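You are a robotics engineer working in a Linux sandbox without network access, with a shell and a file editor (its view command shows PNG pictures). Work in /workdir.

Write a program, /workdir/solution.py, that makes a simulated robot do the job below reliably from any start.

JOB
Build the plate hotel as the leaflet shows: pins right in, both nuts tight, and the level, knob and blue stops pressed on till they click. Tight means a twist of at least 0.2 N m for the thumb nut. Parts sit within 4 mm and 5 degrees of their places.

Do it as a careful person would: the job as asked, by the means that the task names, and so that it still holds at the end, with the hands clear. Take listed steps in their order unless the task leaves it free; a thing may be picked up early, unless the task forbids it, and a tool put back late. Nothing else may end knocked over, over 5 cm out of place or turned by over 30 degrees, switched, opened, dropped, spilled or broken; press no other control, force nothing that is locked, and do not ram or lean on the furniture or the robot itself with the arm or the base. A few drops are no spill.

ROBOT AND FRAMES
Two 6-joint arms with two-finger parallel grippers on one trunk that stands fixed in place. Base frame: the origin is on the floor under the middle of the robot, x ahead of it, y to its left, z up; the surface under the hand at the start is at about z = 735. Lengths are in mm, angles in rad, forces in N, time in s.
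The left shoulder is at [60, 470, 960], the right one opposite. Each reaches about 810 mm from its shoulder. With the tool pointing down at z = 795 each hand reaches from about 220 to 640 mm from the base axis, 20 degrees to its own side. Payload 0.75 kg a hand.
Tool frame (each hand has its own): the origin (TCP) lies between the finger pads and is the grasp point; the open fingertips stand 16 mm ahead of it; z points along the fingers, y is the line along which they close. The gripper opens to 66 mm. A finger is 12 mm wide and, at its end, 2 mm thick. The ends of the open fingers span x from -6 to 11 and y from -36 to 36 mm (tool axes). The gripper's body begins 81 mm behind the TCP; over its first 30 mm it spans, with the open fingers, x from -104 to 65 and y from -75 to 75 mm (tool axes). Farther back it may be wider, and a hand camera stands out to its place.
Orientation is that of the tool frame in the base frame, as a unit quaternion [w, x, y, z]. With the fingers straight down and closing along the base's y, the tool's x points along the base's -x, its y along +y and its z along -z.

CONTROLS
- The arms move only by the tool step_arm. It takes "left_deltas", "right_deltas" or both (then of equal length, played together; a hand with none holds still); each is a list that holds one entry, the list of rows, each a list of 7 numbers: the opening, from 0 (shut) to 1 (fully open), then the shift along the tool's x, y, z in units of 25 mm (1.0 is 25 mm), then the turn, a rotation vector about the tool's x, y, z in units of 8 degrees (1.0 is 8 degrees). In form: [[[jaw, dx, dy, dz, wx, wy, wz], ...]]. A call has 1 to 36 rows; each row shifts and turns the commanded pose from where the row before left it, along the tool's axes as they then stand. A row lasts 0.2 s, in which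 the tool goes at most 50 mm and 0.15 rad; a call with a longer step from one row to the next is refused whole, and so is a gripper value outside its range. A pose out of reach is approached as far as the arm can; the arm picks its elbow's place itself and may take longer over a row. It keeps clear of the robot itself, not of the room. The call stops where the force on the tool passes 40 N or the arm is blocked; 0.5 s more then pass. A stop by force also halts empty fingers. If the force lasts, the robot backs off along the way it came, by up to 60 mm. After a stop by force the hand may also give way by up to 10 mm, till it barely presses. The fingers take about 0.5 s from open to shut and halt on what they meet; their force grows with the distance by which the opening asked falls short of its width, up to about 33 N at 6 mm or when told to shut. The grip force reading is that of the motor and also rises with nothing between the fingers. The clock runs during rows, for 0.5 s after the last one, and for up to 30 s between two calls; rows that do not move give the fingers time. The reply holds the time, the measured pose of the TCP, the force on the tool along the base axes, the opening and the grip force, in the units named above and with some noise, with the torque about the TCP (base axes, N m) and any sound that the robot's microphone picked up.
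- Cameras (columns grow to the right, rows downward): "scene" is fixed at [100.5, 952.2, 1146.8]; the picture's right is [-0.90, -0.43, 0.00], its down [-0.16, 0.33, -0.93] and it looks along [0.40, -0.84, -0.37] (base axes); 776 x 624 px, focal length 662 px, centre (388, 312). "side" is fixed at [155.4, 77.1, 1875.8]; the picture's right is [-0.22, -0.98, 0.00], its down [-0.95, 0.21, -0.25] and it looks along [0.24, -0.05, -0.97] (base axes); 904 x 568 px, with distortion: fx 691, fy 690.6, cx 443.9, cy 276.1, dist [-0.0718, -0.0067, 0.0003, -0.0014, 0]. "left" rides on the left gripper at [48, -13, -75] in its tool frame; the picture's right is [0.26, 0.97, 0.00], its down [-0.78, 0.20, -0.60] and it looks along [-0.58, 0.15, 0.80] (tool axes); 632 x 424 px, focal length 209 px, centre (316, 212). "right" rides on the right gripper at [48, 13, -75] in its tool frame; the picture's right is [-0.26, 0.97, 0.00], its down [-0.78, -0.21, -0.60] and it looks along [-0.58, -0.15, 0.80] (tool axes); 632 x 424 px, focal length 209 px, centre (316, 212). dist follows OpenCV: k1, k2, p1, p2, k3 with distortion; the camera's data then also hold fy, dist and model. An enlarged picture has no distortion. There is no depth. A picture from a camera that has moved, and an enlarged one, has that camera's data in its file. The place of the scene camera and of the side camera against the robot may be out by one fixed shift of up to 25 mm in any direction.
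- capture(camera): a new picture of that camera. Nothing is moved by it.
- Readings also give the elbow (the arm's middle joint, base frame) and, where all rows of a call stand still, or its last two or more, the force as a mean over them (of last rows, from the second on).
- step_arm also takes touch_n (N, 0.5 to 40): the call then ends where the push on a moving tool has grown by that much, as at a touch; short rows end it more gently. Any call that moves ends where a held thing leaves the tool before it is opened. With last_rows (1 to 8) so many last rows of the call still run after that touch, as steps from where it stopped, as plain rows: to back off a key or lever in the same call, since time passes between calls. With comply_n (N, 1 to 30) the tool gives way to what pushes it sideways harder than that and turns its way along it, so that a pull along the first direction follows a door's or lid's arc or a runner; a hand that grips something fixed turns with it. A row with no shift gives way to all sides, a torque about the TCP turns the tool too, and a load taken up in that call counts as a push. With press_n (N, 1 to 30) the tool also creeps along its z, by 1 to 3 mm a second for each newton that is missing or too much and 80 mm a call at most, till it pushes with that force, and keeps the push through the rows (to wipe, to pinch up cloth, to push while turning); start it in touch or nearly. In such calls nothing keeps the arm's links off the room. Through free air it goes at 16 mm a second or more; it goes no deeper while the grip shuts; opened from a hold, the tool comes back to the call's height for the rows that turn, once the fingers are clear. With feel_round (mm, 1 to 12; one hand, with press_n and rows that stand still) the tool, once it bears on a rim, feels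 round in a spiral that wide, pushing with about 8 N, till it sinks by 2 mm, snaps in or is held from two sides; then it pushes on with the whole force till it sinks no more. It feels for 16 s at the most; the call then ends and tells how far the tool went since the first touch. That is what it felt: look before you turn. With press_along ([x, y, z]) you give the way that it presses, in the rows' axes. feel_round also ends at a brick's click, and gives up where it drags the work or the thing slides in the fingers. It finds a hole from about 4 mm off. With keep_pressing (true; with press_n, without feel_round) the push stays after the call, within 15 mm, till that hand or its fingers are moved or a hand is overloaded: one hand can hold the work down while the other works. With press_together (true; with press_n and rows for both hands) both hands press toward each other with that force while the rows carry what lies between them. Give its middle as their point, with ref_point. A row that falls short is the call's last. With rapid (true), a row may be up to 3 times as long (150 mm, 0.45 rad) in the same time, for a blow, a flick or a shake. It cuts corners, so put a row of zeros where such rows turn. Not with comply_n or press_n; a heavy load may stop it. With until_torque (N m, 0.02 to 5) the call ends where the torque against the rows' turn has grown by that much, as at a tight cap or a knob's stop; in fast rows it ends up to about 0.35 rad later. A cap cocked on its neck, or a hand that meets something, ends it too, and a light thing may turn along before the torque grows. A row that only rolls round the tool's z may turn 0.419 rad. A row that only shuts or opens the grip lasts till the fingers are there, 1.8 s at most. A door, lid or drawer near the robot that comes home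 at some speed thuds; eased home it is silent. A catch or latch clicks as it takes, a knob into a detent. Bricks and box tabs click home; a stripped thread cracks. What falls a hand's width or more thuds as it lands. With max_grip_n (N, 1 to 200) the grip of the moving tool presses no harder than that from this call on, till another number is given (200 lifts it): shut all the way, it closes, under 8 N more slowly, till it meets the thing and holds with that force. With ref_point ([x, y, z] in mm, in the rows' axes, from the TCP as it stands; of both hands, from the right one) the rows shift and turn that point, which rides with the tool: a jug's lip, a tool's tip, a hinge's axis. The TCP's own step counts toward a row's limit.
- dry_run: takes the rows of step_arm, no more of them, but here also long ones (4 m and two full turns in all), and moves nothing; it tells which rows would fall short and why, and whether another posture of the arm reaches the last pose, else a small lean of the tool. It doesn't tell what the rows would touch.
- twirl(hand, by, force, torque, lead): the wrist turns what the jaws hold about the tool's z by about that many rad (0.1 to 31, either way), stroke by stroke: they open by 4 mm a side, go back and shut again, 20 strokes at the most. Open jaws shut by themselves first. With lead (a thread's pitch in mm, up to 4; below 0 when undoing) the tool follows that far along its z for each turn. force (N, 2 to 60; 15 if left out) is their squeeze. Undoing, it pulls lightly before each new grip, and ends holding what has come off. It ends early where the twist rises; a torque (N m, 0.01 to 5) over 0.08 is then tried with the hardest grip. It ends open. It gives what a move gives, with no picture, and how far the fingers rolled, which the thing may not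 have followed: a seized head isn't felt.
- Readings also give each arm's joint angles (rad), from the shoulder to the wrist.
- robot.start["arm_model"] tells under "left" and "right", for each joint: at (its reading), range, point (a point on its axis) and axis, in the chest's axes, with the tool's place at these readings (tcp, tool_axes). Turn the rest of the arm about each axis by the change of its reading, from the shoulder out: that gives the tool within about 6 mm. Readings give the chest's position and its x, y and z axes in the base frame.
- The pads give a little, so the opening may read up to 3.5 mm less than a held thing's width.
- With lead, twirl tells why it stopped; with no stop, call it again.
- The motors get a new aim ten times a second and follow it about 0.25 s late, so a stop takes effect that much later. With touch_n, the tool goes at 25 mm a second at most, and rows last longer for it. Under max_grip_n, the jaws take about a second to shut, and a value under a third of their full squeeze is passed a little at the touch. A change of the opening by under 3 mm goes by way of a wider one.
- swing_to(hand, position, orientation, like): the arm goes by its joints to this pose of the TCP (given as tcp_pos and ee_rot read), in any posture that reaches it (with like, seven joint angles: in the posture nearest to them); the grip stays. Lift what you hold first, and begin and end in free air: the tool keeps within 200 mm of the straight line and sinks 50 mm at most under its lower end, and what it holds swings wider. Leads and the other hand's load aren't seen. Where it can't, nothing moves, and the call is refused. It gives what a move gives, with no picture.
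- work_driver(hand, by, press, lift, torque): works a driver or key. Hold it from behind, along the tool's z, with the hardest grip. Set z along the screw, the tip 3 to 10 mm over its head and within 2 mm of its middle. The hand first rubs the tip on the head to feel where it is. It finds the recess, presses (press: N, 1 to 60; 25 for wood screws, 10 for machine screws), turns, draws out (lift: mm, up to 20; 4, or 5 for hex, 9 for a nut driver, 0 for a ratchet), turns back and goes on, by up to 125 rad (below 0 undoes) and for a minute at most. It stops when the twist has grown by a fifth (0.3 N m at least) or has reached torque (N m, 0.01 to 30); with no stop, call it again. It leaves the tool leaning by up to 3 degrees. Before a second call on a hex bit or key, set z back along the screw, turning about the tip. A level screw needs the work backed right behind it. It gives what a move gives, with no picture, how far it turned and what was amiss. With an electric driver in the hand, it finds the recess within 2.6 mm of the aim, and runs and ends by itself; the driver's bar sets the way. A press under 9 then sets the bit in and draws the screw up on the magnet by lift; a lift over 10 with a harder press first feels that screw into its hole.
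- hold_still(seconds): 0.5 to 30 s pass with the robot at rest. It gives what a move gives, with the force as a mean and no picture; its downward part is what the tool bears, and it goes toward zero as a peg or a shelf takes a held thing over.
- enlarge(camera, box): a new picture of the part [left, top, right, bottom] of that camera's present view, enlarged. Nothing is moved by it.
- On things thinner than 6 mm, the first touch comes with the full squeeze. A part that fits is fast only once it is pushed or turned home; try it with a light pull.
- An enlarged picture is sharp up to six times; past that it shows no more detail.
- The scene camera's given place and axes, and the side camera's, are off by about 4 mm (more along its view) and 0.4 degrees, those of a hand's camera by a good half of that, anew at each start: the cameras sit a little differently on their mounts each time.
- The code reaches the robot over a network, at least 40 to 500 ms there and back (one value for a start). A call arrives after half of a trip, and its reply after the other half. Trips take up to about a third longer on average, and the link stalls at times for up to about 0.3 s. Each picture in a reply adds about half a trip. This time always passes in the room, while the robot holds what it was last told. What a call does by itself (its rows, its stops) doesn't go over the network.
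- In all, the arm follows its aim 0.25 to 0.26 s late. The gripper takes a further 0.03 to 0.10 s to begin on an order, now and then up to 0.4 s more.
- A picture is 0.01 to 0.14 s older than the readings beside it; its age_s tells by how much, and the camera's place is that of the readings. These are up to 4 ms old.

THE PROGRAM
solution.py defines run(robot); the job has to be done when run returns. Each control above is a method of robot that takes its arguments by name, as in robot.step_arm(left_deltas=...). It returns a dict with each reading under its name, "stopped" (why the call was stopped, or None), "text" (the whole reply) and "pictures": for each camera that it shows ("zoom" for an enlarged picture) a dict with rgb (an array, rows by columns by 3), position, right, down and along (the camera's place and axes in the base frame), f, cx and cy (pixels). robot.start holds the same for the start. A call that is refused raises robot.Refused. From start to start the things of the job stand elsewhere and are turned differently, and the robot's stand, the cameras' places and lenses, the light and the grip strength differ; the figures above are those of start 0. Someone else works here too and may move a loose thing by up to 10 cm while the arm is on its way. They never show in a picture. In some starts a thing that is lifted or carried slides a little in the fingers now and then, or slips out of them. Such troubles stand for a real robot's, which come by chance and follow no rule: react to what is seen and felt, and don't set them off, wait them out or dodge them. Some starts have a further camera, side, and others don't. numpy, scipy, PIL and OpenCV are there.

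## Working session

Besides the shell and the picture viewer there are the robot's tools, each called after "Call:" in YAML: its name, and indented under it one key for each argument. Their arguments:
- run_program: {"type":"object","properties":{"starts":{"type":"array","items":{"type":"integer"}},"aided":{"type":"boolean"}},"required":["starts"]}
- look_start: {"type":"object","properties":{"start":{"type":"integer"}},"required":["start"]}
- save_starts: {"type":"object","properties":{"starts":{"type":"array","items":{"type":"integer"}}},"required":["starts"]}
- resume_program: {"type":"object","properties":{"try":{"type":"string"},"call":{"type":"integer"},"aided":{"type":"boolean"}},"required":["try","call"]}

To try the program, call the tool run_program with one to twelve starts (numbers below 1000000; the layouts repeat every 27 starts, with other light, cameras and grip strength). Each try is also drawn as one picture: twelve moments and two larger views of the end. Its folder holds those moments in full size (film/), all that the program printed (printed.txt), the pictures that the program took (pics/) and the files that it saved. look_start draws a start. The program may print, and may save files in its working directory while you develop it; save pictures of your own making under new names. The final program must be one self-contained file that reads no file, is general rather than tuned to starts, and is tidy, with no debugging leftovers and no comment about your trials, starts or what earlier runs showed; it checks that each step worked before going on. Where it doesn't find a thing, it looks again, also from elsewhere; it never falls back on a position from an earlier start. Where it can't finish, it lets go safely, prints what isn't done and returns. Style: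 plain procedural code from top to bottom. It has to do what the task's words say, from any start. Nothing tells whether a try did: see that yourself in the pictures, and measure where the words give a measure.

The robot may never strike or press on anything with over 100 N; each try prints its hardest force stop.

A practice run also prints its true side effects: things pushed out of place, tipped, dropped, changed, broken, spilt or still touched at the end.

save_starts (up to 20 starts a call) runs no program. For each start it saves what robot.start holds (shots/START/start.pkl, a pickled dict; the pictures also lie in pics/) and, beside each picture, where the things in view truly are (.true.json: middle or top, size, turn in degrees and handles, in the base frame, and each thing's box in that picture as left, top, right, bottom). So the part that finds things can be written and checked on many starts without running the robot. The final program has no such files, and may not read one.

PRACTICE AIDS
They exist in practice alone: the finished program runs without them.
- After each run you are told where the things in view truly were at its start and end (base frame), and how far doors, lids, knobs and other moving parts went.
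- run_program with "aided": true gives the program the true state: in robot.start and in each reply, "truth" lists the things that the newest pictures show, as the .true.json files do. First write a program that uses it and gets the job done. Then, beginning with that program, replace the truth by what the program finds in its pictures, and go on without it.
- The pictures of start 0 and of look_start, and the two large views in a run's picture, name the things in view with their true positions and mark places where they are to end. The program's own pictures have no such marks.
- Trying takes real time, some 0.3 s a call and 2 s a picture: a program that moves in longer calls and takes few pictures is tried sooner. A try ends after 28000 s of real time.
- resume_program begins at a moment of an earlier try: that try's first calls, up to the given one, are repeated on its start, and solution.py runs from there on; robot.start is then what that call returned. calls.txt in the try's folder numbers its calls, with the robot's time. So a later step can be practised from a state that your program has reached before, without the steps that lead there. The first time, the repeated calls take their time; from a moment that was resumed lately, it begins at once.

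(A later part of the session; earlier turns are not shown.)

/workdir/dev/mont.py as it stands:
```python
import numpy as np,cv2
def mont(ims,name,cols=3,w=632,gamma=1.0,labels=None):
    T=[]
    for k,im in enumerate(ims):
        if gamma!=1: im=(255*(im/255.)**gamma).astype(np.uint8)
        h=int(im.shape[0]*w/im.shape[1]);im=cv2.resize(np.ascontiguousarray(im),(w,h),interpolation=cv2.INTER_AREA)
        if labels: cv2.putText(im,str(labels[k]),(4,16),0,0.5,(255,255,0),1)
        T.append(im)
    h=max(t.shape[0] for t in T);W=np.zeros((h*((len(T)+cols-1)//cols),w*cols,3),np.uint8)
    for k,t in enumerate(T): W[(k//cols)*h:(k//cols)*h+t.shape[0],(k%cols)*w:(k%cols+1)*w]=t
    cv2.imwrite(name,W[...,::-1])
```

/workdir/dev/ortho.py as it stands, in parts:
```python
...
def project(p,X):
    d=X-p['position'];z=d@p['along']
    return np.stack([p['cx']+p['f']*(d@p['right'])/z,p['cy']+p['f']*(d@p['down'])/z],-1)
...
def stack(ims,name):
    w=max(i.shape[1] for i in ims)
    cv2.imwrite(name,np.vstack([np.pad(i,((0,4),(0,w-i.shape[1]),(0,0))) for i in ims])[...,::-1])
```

View /workdir/v/a.png

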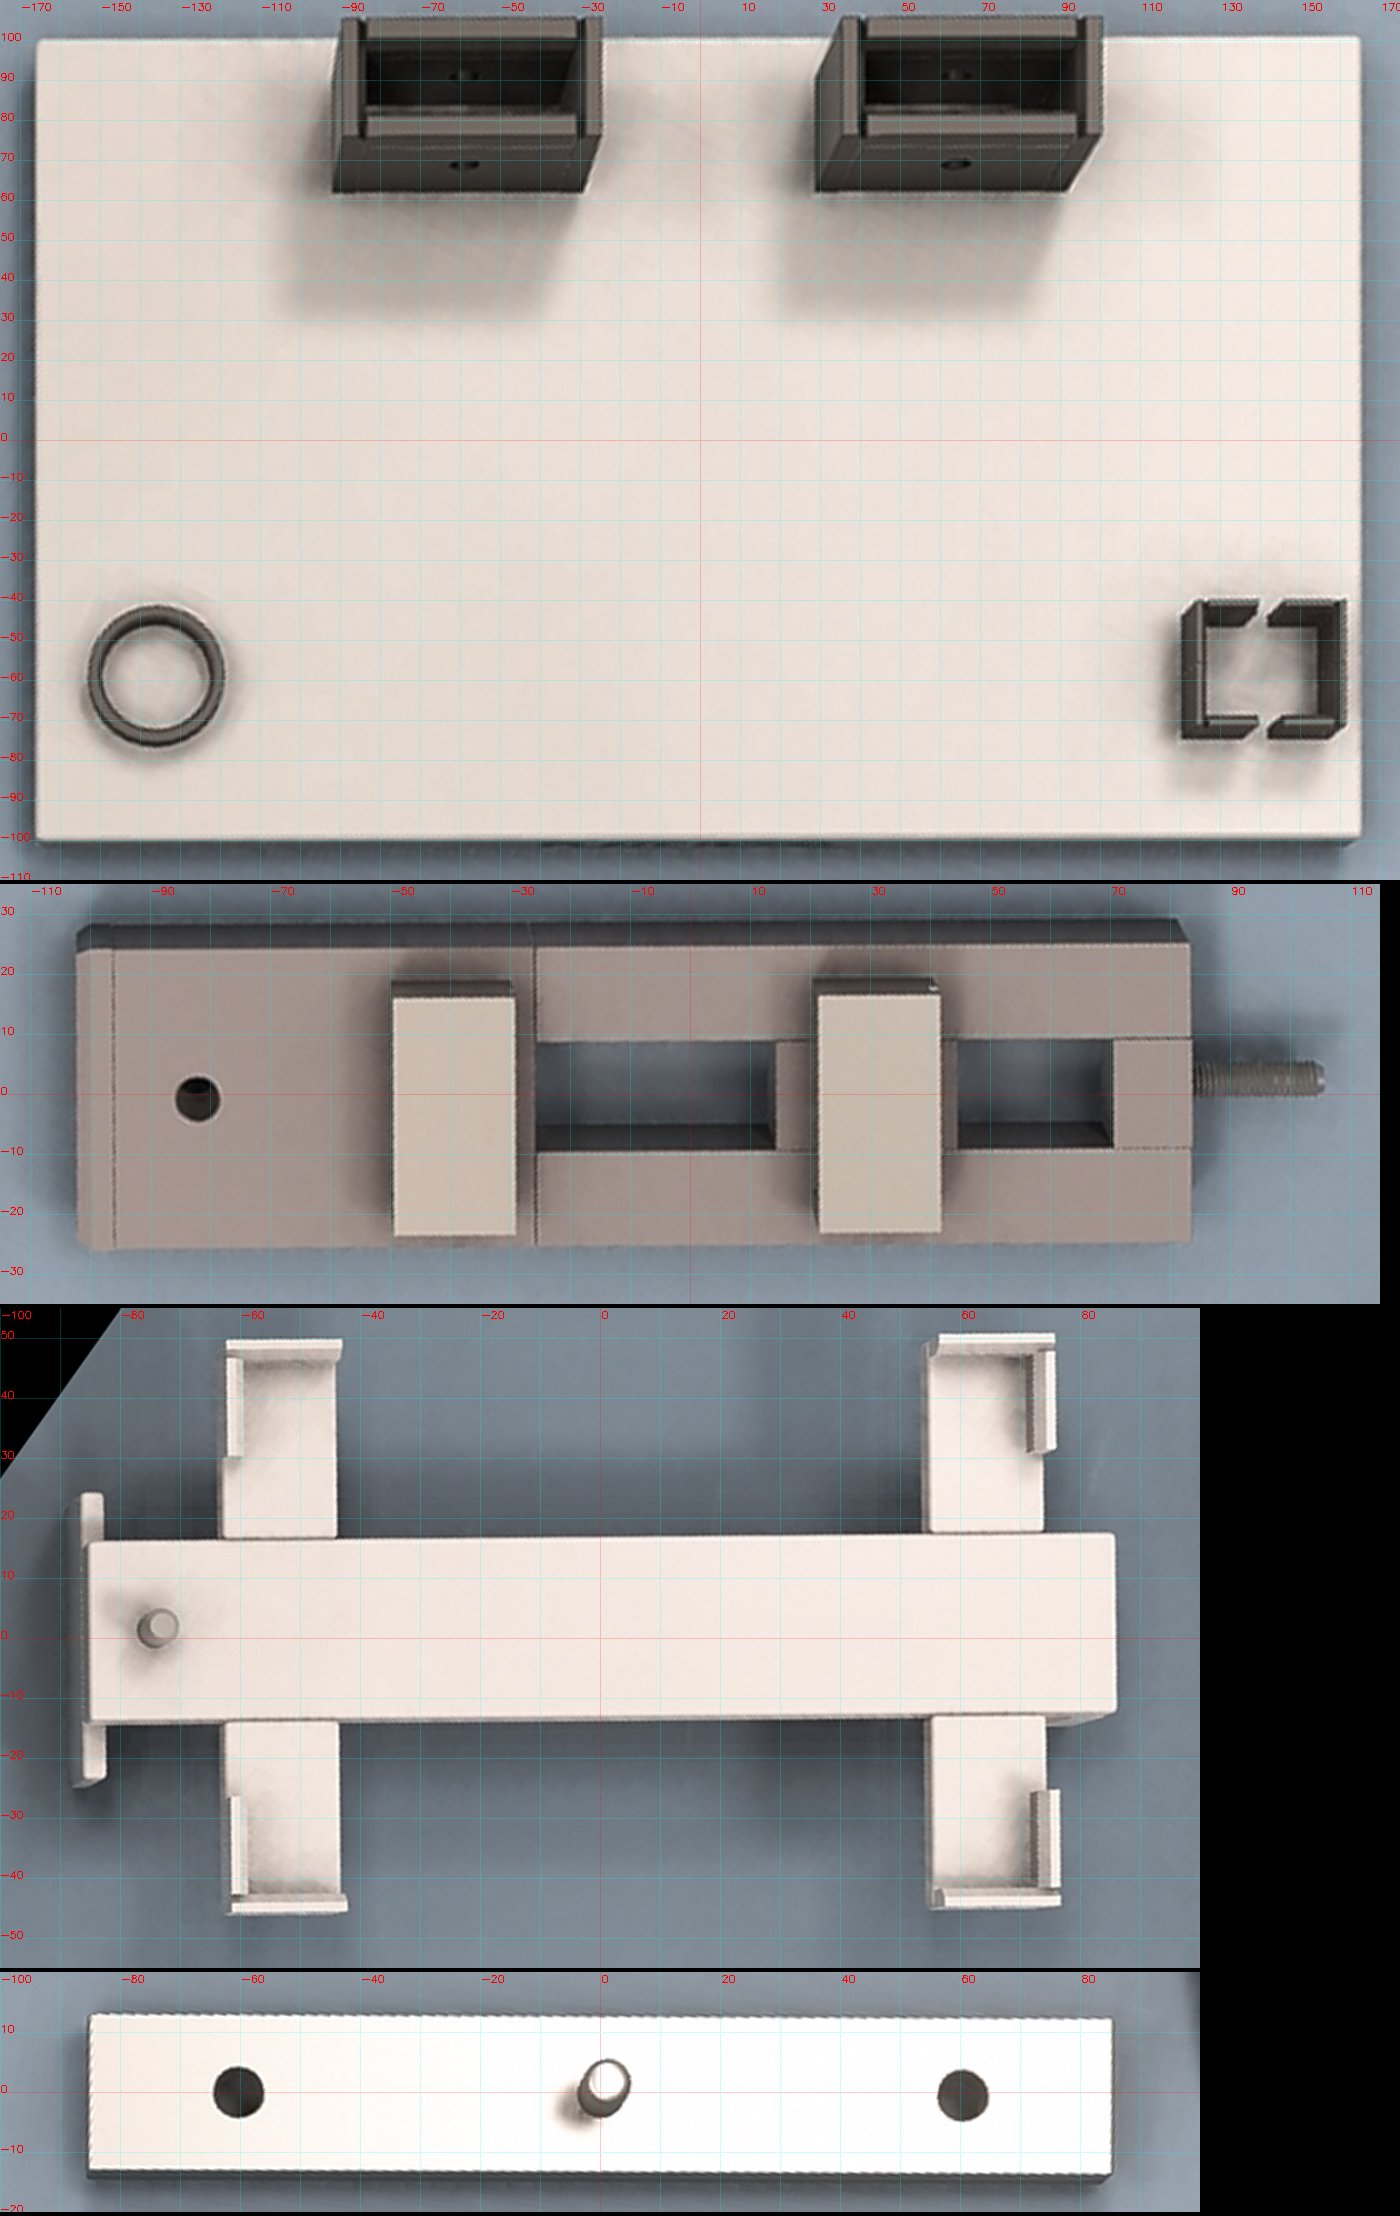

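```bash
cd /workdir; cat > src/a_base.py <<'E'
"""Builds the plate hotel.

The hand cameras fit edge models of the parts to their pictures. Every grip and
every fit is planned against a model of the room, steered by those pictures and
checked before the next one begins. Lengths are in mm, angles in rad.
"""
import itertools
from types import SimpleNamespace as Record

import cv2
import numpy as np
from numpy import cos, pi, radians, sin
from numpy.linalg import inv, norm
from scipy.spatial.transform import Rotation

cv2.setNumThreads(1)
EX, EY, EZ = np.eye(3)


# ---------------------------------------------------------------- poses

def rot_x(a):
    return np.array([[1, 0, 0], [0, cos(a), -sin(a)], [0, sin(a), cos(a)]])


def rot_y(a):
    return np.array([[cos(a), 0, sin(a)], [0, 1, 0], [-sin(a), 0, cos(a)]])


def rot_z(a):
    return np.array([[cos(a), -sin(a), 0], [sin(a), cos(a), 0], [0, 0, 1]])


def turn(vector):
    return cv2.Rodrigues(np.array(vector, float))[0]


def turn_vector(R):
    return Rotation.from_matrix(R[:3, :3]).as_rotvec()


def pose(R=np.eye(3), p=(0, 0, 0)):
    T = np.eye(4)
    T[:3, :3] = R
    T[:3, 3] = p
    return T


def shift(x, y=None, z=None):
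    return pose(p=x if y is None else (x, y, z))


def twist_pose(d):
    return pose(turn(d[3:]), d[:3])


def twist_of(T):
    return np.r_[T[:3, 3], turn_vector(T)]


def apply(T, points):
    return np.asarray(points, float) @ T[:3, :3].T + T[:3, 3]


def blend(A, B, t):
    return pose(A[:3, :3] @ turn(t * turn_vector(A[:3, :3].T @ B[:3, :3])),
                A[:3, 3] + t * (B[:3, 3] - A[:3, 3]))


def unit(v):
    return v / np.maximum(norm(v, axis=-1, keepdims=True), 1e-12)


def wrap(a):
    return (a + pi) % (2 * pi) - pi


def yaw_of(T):
    return np.arctan2(T[1, 0], T[0, 0])


E
cat > src/b_shape.py <<'E'
# ---------------------------------------------------------------- shapes
# A shape is a set of convex solids. Its edge samples are rows of
# [point, tangent, normal of one face, normal of the other, solid, smooth].

def axis_frame(axis):
    """Maps (u, v, along) to x, y, z for a solid drawn out along x, y or z."""
    return {"x": np.array([EY, EZ, EX]), "y": np.array([EX, EZ, EY]), "z": np.eye(3)}[axis]


def prism(axis, outline, lo, hi, step=2.5):
    """A convex outline drawn out from lo to hi along the axis."""
    F, P = axis_frame(axis), np.array(outline, float)
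    side = np.roll(P, -1, 0) - P
    out = unit(np.c_[side[:, 1], -side[:, 0], np.zeros(len(P))])
    out *= np.sign(out[0, :2] @ (P[0] - P.mean(0)))
    low, high = np.c_[P, np.full(len(P), lo)], np.c_[P, np.full(len(P), hi)]
    edges = []
    for i in range(len(P)):
        j = (i + 1) % len(P)
        edges += [(low[i], low[j], out[i], -EZ), (high[i], high[j], out[i], EZ),
                  (low[j], high[j], out[i], out[j])]
    rows = []
    for a, b, n1, n2 in edges:
        count = int(round(norm(b - a) / step - 0.3))
        for k in range(count):
            rows.append(np.r_[(a + (b - a) * (k + 0.5) / count) @ F, unit(b - a) @ F,
                              n1 @ F, n2 @ F, 0, 0])
    planes = np.c_[np.vstack([out, -EZ, EZ]) @ F, np.r_[(out * low).sum(1), -lo, hi]]
    return Record(planes=planes, samples=np.array(rows).reshape(-1, 14), cones=[],
                  corners=np.vstack([low, high]) @ F)


def box(x0, x1, y0, y1, z0, z1, step=2.5):
    x0, x1, y0, y1 = min(x0, x1), max(x0, x1), min(y0, y1), max(y0, y1)
    return prism("z", [(x0, y0), (x1, y0), (x1, y1), (x0, y1)], z0, z1, step)


def circle_samples(F, centre, r, h, n1, n2, smooth, step=1.5):
    a = np.linspace(0, 2 * pi, max(12, int(2 * pi * r / step)), endpoint=False)
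    out = np.c_[cos(a), sin(a), 0 * a]
    return np.c_[(out * r + [*centre, h]) @ F, np.c_[-sin(a), cos(a), 0 * a] @ F,
                 (out * n1[0] + EZ * n1[1]) @ F, (out * n2[0] + EZ * n2[1]) @ F,
                 0 * a, smooth + 0 * a]


def lathe(axis, centre, profile):
    """A convex round solid; the profile lists (radius, height) from bottom to top."""
    F, P = axis_frame(axis), np.array(profile, float)
    side = np.diff(P, axis=0)
    normals = np.vstack([[0, -1], unit(np.c_[side[:, 1], -side[:, 0]]), [0, 1]])
    samples = [circle_samples(F, centre, *P[i], normals[i], normals[i + 1],
                              normals[i] @ normals[i + 1] > 0.6) for i in range(len(P))]
    a = np.arange(8) * pi / 4
    ring = np.c_[cos(a), sin(a)] * P[:, 0].max() + centre
    solid = prism(axis, ring, P[0, 1], P[-1, 1], step=1e3)
    solid.samples = np.vstack(samples)
    solid.cones = [(F, np.array([*centre, 0.0]), P[i], P[i + 1], normals[i + 1])
                   for i in range(len(side)) if norm(side[i]) > 2]
    return solid


def rounded(r, lo, hi, below, above):
    """The profile of a cylinder whose rims are rounded by these radii."""
    arc = radians([15, 45, 75])
    bottom = [(r - below * (1 - sin(a)), lo + below * (1 - cos(a))) for a in [0, *arc[1:2], pi / 2]]
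    top = [(r - above * (1 - cos(a)), hi - above * (1 - sin(a))) for a in [0, *arc[1:2], pi / 2]]
    return (bottom if below else [(r, lo)]) + (top if above else [(r, hi)])


def hole(axis, centre, r, h, facing):
    """The rim of a hole in a face that looks along (+1) or against (-1) the axis."""
    samples = circle_samples(axis_frame(axis), centre, r, h, (0, facing), (0, facing), 0)
    return Record(planes=None, samples=samples, cones=[])


def make_shape(items):
    solids = [s for s in items if s.planes is not None]
    samples, cones = [], []
    for i, item in enumerate(solids + [s for s in items if s.planes is None]):
        samples.append(item.samples + np.eye(14)[12] * i)
        cones += [(i, *c) for c in item.cones]
    shape = Record(planes=np.vstack([s.planes for s in solids]), cones=cones,
                   first=np.cumsum([0] + [len(s.planes) for s in solids[:-1]]),
                   corners=[s.corners for s in solids])
    shape.lo, shape.hi = np.vstack(shape.corners).min(0), np.vstack(shape.corners).max(0)
    S = np.vstack(samples)
    point, n1, n2 = S[:, :3], S[:, 6:9], S[:, 9:12]
    past1, past2 = [depth_outside(shape, point + 0.4 * (a - b)) < 0 for a, b in ((n1, n2), (n2, n1))]
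    outside = depth_outside(shape, point + 0.4 * (n1 + n2)) > 0
    seam = ((n1 * n2).sum(1) < 0.6) & outside & (past1 != past2)
    shape.all_samples = S
    shape.kept = (outside | (past1 != past2)) & ~seam
    shape.samples = S[shape.kept]
    return shape


def depth_outside(shape, points):
    """About how far the points lie outside the shape (negative inside)."""
    height = points @ shape.planes[:, :3].T - shape.planes[:, 3]
    return np.maximum.reduceat(height, shape.first, axis=1).min(1)


def sight_blocked(shape, eye, points, grow=-0.2):
    """For each point and solid, whether the solid stands between the eye and the point."""
    N = shape.planes[:, :3].astype(np.float32)
    room = (shape.planes[:, 3] + grow - N @ eye).astype(np.float32)
    rate = (points - eye).astype(np.float32) @ N.T
    t = room / np.where(np.abs(rate) < 1e-6, 1e-6, rate)
    enter = np.maximum.reduceat(np.where(rate <= -1e-6, t, 0), shape.first, axis=1)
    leave = np.minimum.reduceat(np.where(rate > -1e-6, t, 1), shape.first, axis=1)
    return enter < np.minimum(leave, 1)


def visible_edges(shape, eye):
    """The edge samples seen from the eye (shape frame); the last column marks outlines."""
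    S = shape.samples
    view = unit(eye - S[:, :3])
    f1, f2 = (S[:, 6:9] * view).sum(1), (S[:, 9:12] * view).sum(1)
    outline = np.minimum(f1, f2) < 0
    keep = (np.maximum(f1, f2) > 0.02) & (outline | (S[:, 13] == 0))
    rows = [np.c_[S[:, :13], outline][keep]]
    for i, F, centre, a, b, n in shape.cones:
        e = F @ eye - centre
        c = (n @ a - n[1] * e[2]) / max(n[0] * np.hypot(e[0], e[1]), 1e-9)
        if abs(c) < 1:
            count = int(norm(b - a) / 1.5)
            along = a + (b - a) * (np.arange(count)[:, None] + 0.5) / count
            for angle in np.arctan2(e[1], e[0]) + np.arccos(c) * np.array([1, -1]):
                B = np.array([[cos(angle), sin(angle), 0], EZ])
                rest = np.r_[unit(b - a) @ B @ F, n @ B @ F, n @ B @ F, i, 1]
                rows.append(np.c_[(along @ B + centre) @ F, np.tile(rest, (count, 1))])
    S = np.vstack(rows)
    blocked = sight_blocked(shape, eye, S[:, :3])
    blocked &= S[:, 12:13] != np.arange(blocked.shape[1])
    return S[~blocked.any(1)]


E
cat > src/d_fit.py <<'E'
# ---------------------------------------------------------------- fitting shapes to pictures
# Poses here are in the camera's frame: x right, y down, z along the view.

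def make_picture(raw):
    rgb = np.asarray(raw["rgb"])[..., :3]
    tone = np.log(cv2.GaussianBlur(rgb.astype(np.float32), (0, 0), 0.7) + 25)
    return Record(rgb=rgb, tone=tone, f=float(raw["f"]), size=np.array(rgb.shape[1::-1]),
                  centre=np.array([raw["cx"], raw["cy"]]) - 0.5,
                  pose=pose(Rotation.from_matrix(np.array([raw["right"], raw["down"], raw["along"]]).T)
                            .as_matrix(), raw["position"]))


def project(picture, points):
    return points[..., :2] / np.maximum(points[..., 2:], 1e-3) * picture.f + picture.centre


def in_picture(picture, points, margin=4):
    uv = project(picture, points)
    return (points[..., 2] > 20) & (uv > margin).all(-1) & (uv < picture.size - 1 - margin).all(-1)


def read_pixels(image, uv):
    flat = uv.reshape(len(uv), -1, 2).astype(np.float32)
    found = cv2.remap(image, flat, None, cv2.INTER_LINEAR, borderMode=cv2.BORDER_REPLICATE)
    return found.reshape(uv.shape[:-1] + image.shape[2:])


def unhidden(points, blockers):
    """Which camera-frame points no blocker (shape, pose, margin) hides."""
    free = np.ones(len(points), bool)
    for shape, T, margin in blockers:
        if free.any():
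            back = inv(T)
            free[free] = ~sight_blocked(shape, back[:3, 3], apply(back, points[free]), margin).any(1)
    return free


def edges_in_view(pictures, bodies, T, blockers):
    """The edge samples of bodies [(shape, pose in T's frame)], each with the best picture of it."""
    rows = []
    for i, (shape, B) in enumerate(bodies):
        S = visible_edges(shape, inv(T @ B)[:3, 3])
        S = np.c_[apply(B, S[:, :3]), S[:, 3:6] @ B[:3, :3].T, S[:, 13], np.full(len(S), -1), np.full(len(S), i)]
        X = apply(T, S[:, :3])
        for k in np.argsort([p.f for p in pictures]):
            S[in_picture(pictures[k], X), 7] = k
        S = S[S[:, 7] >= 0]
        others = [(s, T @ C, -0.2) for j, (s, C) in enumerate(bodies) if j != i]
        rows.append(S[unhidden(apply(T, S[:, :3]), list(blockers) + others)])
    return np.vstack(rows)


def edge_geometry(picture, S, T):
    """Pixel, normal and the normal's rate of change with a twist of T, for each sample."""
    X, D = apply(T, S[:, :3]), S[:, 3:6] @ T[:3, :3].T
    tangent = D[:, :2] - X[:, :2] * D[:, 2:] / X[:, 2:]
    usable = norm(tangent, axis=1) > 0.25
    normal = unit(tangent) @ [[0, 1], [-1, 0]]
    slope = np.c_[normal, -(normal * X[:, :2]).sum(1) / X[:, 2]] * picture.f / X[:, 2:] @ T[:3, :3]
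    return project(picture, X), normal, np.c_[slope, np.cross(S[:, :3], slope)], usable


def edge_peaks(picture, uv, normal, reach):
    """Where along each normal the picture has an edge, and how distinct it is (0 to 1)."""
    across = np.arange(-reach - 2, reach + 3.0)
    tangent = normal @ [[0, 1], [-1, 0]]
    grid = (uv[:, None, None] + across[None, :, None, None] * normal[:, None, None]
            + np.array([-1.5, 0, 1.5])[None, None, :, None] * tangent[:, None, None])
    tone = read_pixels(picture.tone, grid)
    mean = tone.mean(2)
    step = norm(mean[:, 2:] - mean[:, :-2], axis=2) / 2
    skew = norm(tone[:, 1:-1, 2] - tone[:, 1:-1, 0], axis=2) / 3
    left, mid, right = step[:, :-2], step[:, 1:-1], step[:, 2:]
    peak = (mid >= left) & (mid > right) & (skew[:, 1:-1] < 0.5 * mid + 0.004)
    offset = across[2:-2] + 0.5 * (left - right) / np.minimum(left - 2 * mid + right, -1e-6) * peak
    strength = np.maximum(mid - 0.015, 0)
    return offset, peak * strength / (strength + 0.06)


def edge_equations(pictures, S, T, width):
    """Soft matches of the samples to picture edges about width pixels off."""
    J, miss, weight = np.zeros((len(S), 6)), np.zeros(len(S)), np.zeros(len(S))
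    usable = np.zeros(len(S), bool)
    for k, picture in enumerate(pictures):
        mine = S[:, 7] == k
        if mine.any():
            uv, normal, J[mine], usable[mine] = edge_geometry(picture, S[mine], T)
            offset, strength = edge_peaks(picture, uv, normal, int(2.5 * width + 1))
            belief = strength * np.exp(-0.5 * (offset / width) ** 2)
            total = belief.sum(1)
            miss[mine] = (belief * offset).sum(1) / (total + 1e-9)
            weight[mine] = total / (total + 0.25) * usable[mine]
    return J, miss, weight, usable


def fit_pose(pictures, bodies, T, spread, blockers=(), widths=(6, 4, 3, 2, 1.4, 1), prior=None):
    """Moves T so that the bodies' edges meet those in the pictures.

    spread gives the prior's deviations for a twist of T (or its covariance). Returns the
    pose, its covariance, the share of the outline that was matched and the sample count.
    """
    prior = T if prior is None else prior
    spread = np.asarray(spread, float)
    belief = inv(spread if spread.ndim == 2 else np.diag(spread ** 2))
    result = Record(pose=T, cov=inv(belief), match=0.0, count=0, score=0.0)
    for stage, width in enumerate(widths):
        if stage % 2 == 0:
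            S = edges_in_view(pictures, bodies, T, blockers)
            if len(S) < 8:
                return result
        for _ in range(3):
            J, miss, weight, usable = edge_equations(pictures, S, T, width)
            w = weight / (1.5 * max(width, 1)) ** 2
            info = (J.T * w) @ J + belief
            step = np.linalg.solve(info, J.T @ (w * miss) - belief @ twist_of(inv(prior) @ T))
            T = T @ twist_pose(step)
            if np.abs(J @ step).mean() < 0.05 * width:
                break
    outline = usable & (S[:, 6] > 0)
    return Record(pose=T, cov=inv(info), count=int(outline.sum()), score=float(weight.sum()),
                  match=float((weight[outline] > 0.4).mean()) if outline.any() else 0.0)


E
cat > dev/models0.py <<'E'
def m_foot(d):
    it=[box(-165,165,-100,100,0,d.ph,4)]
    for sx in(-60,60):
        a,b,c=d.sw,d.sd,d.ch;y=d.sy;ia,ib=d.iw,d.idp
        for s in(-1,1):
            it.append(prism('y',[(sx+s*a,d.ph),(sx+s*a,d.sh),(sx+s*(ia+c),d.sh),(sx+s*ia,d.sh-d.cz),(sx+s*ia,d.ph)],y-b,y+b))
            it.append(prism('x',[(y+s*b,d.ph),(y+s*b,d.sh),(y+s*(ib+c),d.sh),(y+s*ib,d.sh-d.cz),(y+s*ib,d.ph)],sx-ia,sx+ia))
            it.append(hole('y',(sx,d.hz),d.hr,y+s*b,s))
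    it.append(lathe('z',(d.rx,d.ry),[(d.ro,d.ph),(d.ro,d.rh)]))
    it.append(hole('z',(d.rx,d.ry),d.ri,d.rh,1))
    for s in(-1,1):
        it.append(box(d.px+s*d.pw,d.px+s*(d.pw-d.pt),d.py-d.pd,d.py+d.pd,d.ph,d.pz))
        for t in(-1,1):
            it.append(box(d.px+s*(d.pw-d.pt),d.px+s*d.pg,d.py+t*d.pd,d.py+t*(d.pd-d.pt),d.ph,d.pz))
    return it
D_foot=dict(ph=14,sw=31.5,sd=13.5,ch=2,cz=3,sy=76,iw=25.5,idp=7.5,sh=54,hz=34,hr=3.7,rx=-136,ry=-60,ro=17,ri=13.5,rh=20,px=138,py=-59,pw=17.5,pd=15.5,pt=3,pz=30,pg=3.5)
def m_upright(d):
    t=d.t;w=d.w
    it=[box(-w,w,-t,t,0,d.w1),box(-w,-d.ww,-t,t,d.w1,d.L),box(d.ww,w,-t,t,d.w1,d.L),box(-d.ww,d.ww,-t,t,d.w2,d.w3),box(-d.ww,d.ww,-t,t,d.w4,d.L)]
    it.append(lathe('z',(0,0),[(d.sr,d.L),(d.sr,d.top-1.5),(d.sr-1,d.top)]))
    for z in(d.p1,d.p2):
        it.append(box(-d.pw,d.pw,-d.py,-d.pi,z-d.pl,z))
        for s in(-1,1): it.append(box(s*d.pw,s*d.px,-d.pi,-t,z-d.pl,z))
    for s in(-1,1): it.append(hole('y',(0,d.hz),d.hr,s*t,s))
    return it
D_upright=dict(t=7,w=25,w1=76,w2=116,w3=146,w4=172,ww=9,L=185,top=208,sr=3,p1=71,p2=141,pl=20,pw=20,px=16.5,py=16,pi=13,hz=20,hr=3.7)
def m_nest(d):
    it=[box(-d.w,d.w,-85.5,85.5,d.z0,d.z1),box(-d.lw,d.lw,-85.5,d.ly,0,d.lz),box(-d.tw,d.tw,d.ty,d.tb,0,d.z0)]
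    for a,b,o in((d.a0,d.a1,1),(d.b1,d.b0,-1)):
        for s in(-1,1):
            it.append(box(s*d.w,s*d.W,a,b,d.c0,d.c1))
            it.append(box(s*(d.W-d.wt),s*d.W,a,b,d.c1,d.c2))
            it.append(box(s*d.wx,s*(d.W-d.wt),a,a+o*d.wt,d.c1,d.c2))
    it.append(lathe('z',(0,d.py),[(d.pr,d.z1),(d.pr,d.pz-2),(d.pr-1,d.pz)]))
    return it
D_nest=dict(w=15,z0=20,z1=30,lw=24,ly=-81.5,lz=20,tw=15,ty=80.5,tb=85.4,a0=-62.5,a1=-43.5,b0=54,b1=73,W=47,c0=20,c1=25,c2=33,wt=3,wx=28,py=-74,pr=3,pz=40)
def m_bar(d):
    return [box(-85,85,-d.w,d.w,0,d.h),lathe('z',(0,0),[(d.pr,d.h),(d.pr,d.pz-2),(d.pr-1,d.pz)])]+[hole('z',(s*d.hx,0),d.hr,d.h,1) for s in(-1,1)]
D_bar=dict(w=13,h=10,pr=4,pz=22,hx=60,hr=4.2)
def m_pin(d):
    a=np.arange(6)*pi/3
    return [prism('y',np.c_[cos(a),sin(a)]*d.R,-d.h,0,1.5),lathe('y',(0,0),[(d.r,0),(d.r,d.L-2),(d.r-1.2,d.L)])]
D_pin=dict(R=9.1,h=28,r=3,L=31)
def m_post(d):
    it=[box(-d.bw,d.bw,-d.bd,d.bd,0,d.bz,1.5)]
    for s in(-1,1):
        it.append(box(-d.w,d.w,s*d.d,s*d.sd,d.bz,d.z,1.5));it.append(box(s*d.w,s*d.sw,-d.sd,d.sd,d.bz,d.z,1.5))
    return it
D_post=dict(bw=14,bd=12,bz=42,w=26.5,d=5.5,sd=3.5,sw=24.5,z=58)
def m_target(d):
    it=[box(-d.w,d.w,-d.t,d.t,6,66,1.5),box(-d.bw,d.bw,-d.bd,d.bd,0,d.bz,1.5),box(-d.hw,d.hw,-d.hd,d.hd,d.bz,d.hz,1.5)]
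    return it
D_target=dict(w=23,t=2,bw=32,bd=15,bz=6,hw=26.5,hd=5.5,hz=18)
def m_nut(d): return [lathe('z',(0,0),[(d.r0,0),(d.r0,d.z0)]),lathe('z',(0,0),[(d.r,d.z0),(d.r,d.z)]),hole('z',(0,0),d.hr,d.z,1)]
D_nut=dict(r0=7.5,z0=7,r=12.7,z=18,hr=3)
def m_stop(d): return [lathe('z',(0,0),rounded(d.r,0,d.z,1,d.e))]
D_stop=dict(r=9,z=18,e=2)
def m_knob(d): return [lathe('z',(0,0),[(d.r0,0),(d.r0,d.z0)]),lathe('z',(0,0),rounded(d.r,d.z0,d.z,d.e0,d.e))]
D_knob=dict(r0=11,z0=18,r=16,z=32,e0=2,e=3.5)
def m_level(d): return [lathe('z',(0,0),rounded(d.r,0,d.z,1,d.e)),hole('z',(0,0),d.hr,d.z,1)]
D_level=dict(r=13,z=15,e=2,hr=4.3)
E
cat > dev/draw.py <<'E'
def draw(pictures,groups,k=0,s=2,gamma=0.7):
    p=pictures[k]
    im=cv2.resize((255*(p.rgb/255.)**gamma).astype(np.uint8),None,fx=s,fy=s,interpolation=cv2.INTER_CUBIC)
    for g in groups:
        bodies,T=g[:2];bl=g[2] if len(g)>2 else ()
        S=edges_in_view([p],bodies,T,bl)
        if not len(S): continue
        J,miss,w,us=edge_equations([p],S,T,1)
        uv=(project(p,apply(T,S[:,:3]))+0.5)*s-0.5
        for u,ww in zip(uv,w): cv2.circle(im,(int(u[0]*8),int(u[1]*8)),8,(0,255,0) if ww>0.4 else (255,0,0),-1,cv2.LINE_AA,3)
    return im
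E
cat > /tmp/a.py <<'E'
import sys,pickle,time; sys.path.insert(0,'dev')
for f in['src/a_base.py','src/b_shape.py','src/d_fit.py','dev/models0.py','dev/draw.py']: exec(open(f).read())
from mont import mont
names={'hotel foot':'foot','slotted upright':'upright','locking pin':'pin','plate nest':'nest','tie bar':'bar','target post':'post','camera target':'target','thumb nut':'nut','plate stop':'stop'}
SH={n:make_shape(globals()['m_'+n](Record(**globals()['D_'+n]))) for n in list(names.values())+['knob','level']}
def Tw(t):
    n=names[t['name']];c=t['centre'];R=rot_z(radians(t['yaw']))
    if n=='upright': return pose(R@rot_x(-pi/2),[c[0],c[1],742])@shift(0,0,-104)
    if n=='pin': return pose(R,[c[0],c[1],743])@shift(0,-1.5,0)
    return pose(R,[c[0],c[1],735])
def coarse(p,bodies,T,R=60):
    S=edges_in_view([p],bodies,T,());uv,n,J,us=edge_geometry(p,S,T)
    gx=cv2.Sobel(p.tone,-1,1,0);gy=cv2.Sobel(p.tone,-1,0,1)
    best=None;o=np.arange(-R,R+1,2);O=np.stack(np.meshgrid(o,o),-1).reshape(-1,2)
    i=np.random.RandomState(0).permutation(len(S))[:250];uv=uv[i];n=n[i]
    G=uv[None]+O[:,None]
    a=norm(read_pixels(gx,G)*n[None,:,0:1]+read_pixels(gy,G)*n[None,:,1:2],axis=2)/8
    b=norm(read_pixels(gx,G)*n[None,:,1:2]-read_pixels(gy,G)*n[None,:,0:1],axis=2)/8
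    a=np.maximum(a-b,0)
    sc=(a/(a+0.06)).mean(1);d=O[sc.argmax()]
    return shift(*(d*T[2,3]/p.f),0)@T
if __name__=='__main__':
  OBS=[];ims=[];lab=[]
  for s in(3,2):
    o=pickle.load(open(f'runs/005_start{s}/z.pkl','rb'));corr={}
    for i,(cam,nm,t,raw) in enumerate(o):
        if t is None: continue
        n=names[nm];p=make_picture(raw);B=[(SH[n],np.eye(4))]
        T=inv(p.pose)@shift(corr.get(cam,np.zeros(3)))@Tw(t)
        t0=time.time()
        T=coarse(p,B,T,70 if n=='foot' else 40)
        r=fit_pose([p],B,T,[8,8,8,.02,.02,.02])
        if n=='foot': corr[cam]=(p.pose@r.pose)[:3,3]-Tw(t)[:3,3];print(corr)
        print(s,i,cam,n,round(r.match,2),r.count,round(time.time()-t0,2))
        if r.match>0.45: OBS.append((n,raw,r.pose))
        if (s,i) in[(3,15),(3,16),(3,19),(3,17),(2,24),(2,25)]: ims.append(draw([p],[(B,r.pose)],s=1));lab.append((s,i))
  pickle.dump(OBS,open('dev/obs_static.pkl','wb'))
  mont(ims,'v/a.png',cols=3,w=776,labels=lab)
E
cp /tmp/a.py dev/geo1.py; python3 dev/geo1.py
```

```text
{'side': array([-17.09054674, -11.94190136,  -4.87323821])}
3 1 side foot 0.88 767 1.54
3 2 side upright 0.9 421 0.43
3 3 side pin 0.69 112 0.14
3 4 side nest 0.85 362 0.34
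3 5 side nest 0.7 450 0.38
3 6 side upright 0.92 418 0.33
3 7 side nest 0.73 444 0.29
3 8 side nest 0.65 442 0.29
3 9 side bar 1.0 172 0.2
3 10 side post 0.8 296 0.27
3 11 side target 0.63 259 0.28
3 12 side nut 0.98 66 0.17
3 13 side stop 1.0 53 0.06
{'side': array([-17.09054674, -11.94190136,  -4.87323821]), 'scene': array([-24.5291412 ,  -5.84908043,  -4.41488937])}
3 15 scene foot 0.89 637 1.05
3 16 scene upright 0.84 374 0.29
3 17 scene pin 0.66 114 0.17
3 18 scene nest 0.48 399 0.35
3 19 scene nest 0.42 403 0.36
3 20 scene upright 0.48 315 0.37
3 21 scene nest 0.39 380 0.42
3 22 scene nest 0.42 375 0.39
3 23 scene bar 0.96 181 0.29
3 24 scene post 0.62 232 0.26
3 25 scene target 0.22 254 0.27
3 26 scene nut 0.93 86 0.11
3 27 scene stop 1.0 51 0.08
{'side': array([ 18.8891306 , -10.80252211,  -0.52652246])}
2 1 side foot 0.89 718 1.0
2 2 side upright 0.88 422 0.65
2 3 side pin 0.68 112 0.25
2 4 side nest 0.76 385 0.61
2 5 side nest 0.74 446 0.53
2 6 side upright 0.85 422 0.39
2 7 side nest 0.81 347 0.4
2 8 side nest 0.72 422 0.54
2 9 side bar 1.0 97 0.36
2 10 side post 0.67 284 0.36
2 11 side target 0.67 264 0.28
2 12 side nut 1.0 66 0.11
2 13 side stop 0.98 51 0.06
{'side': array([ 18.8891306 , -10.80252211,  -0.52652246]), 'scene': array([21.22628411, -4.00789947,  1.01599179])}
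2 15 scene foot 0.93 682 0.82
2 16 scene upright 0.82 328 0.29
2 17 scene pin 0.01 94 0.16
2 18 scene nest 0.38 395 0.38
2 19 scene nest 0.28 381 0.79
2 20 scene upright 0.92 386 0.37
2 21 scene nest 0.46 408 0.39
2 22 scene nest 0.55 424 0.34
2 23 scene bar 0.22 187 0.22
2 24 scene post 0.61 227 0.27
2 25 scene target 0.5 266 0.3
2 26 scene nut 0.93 85 0.12
2 27 scene stop 1.0 48 0.06
```

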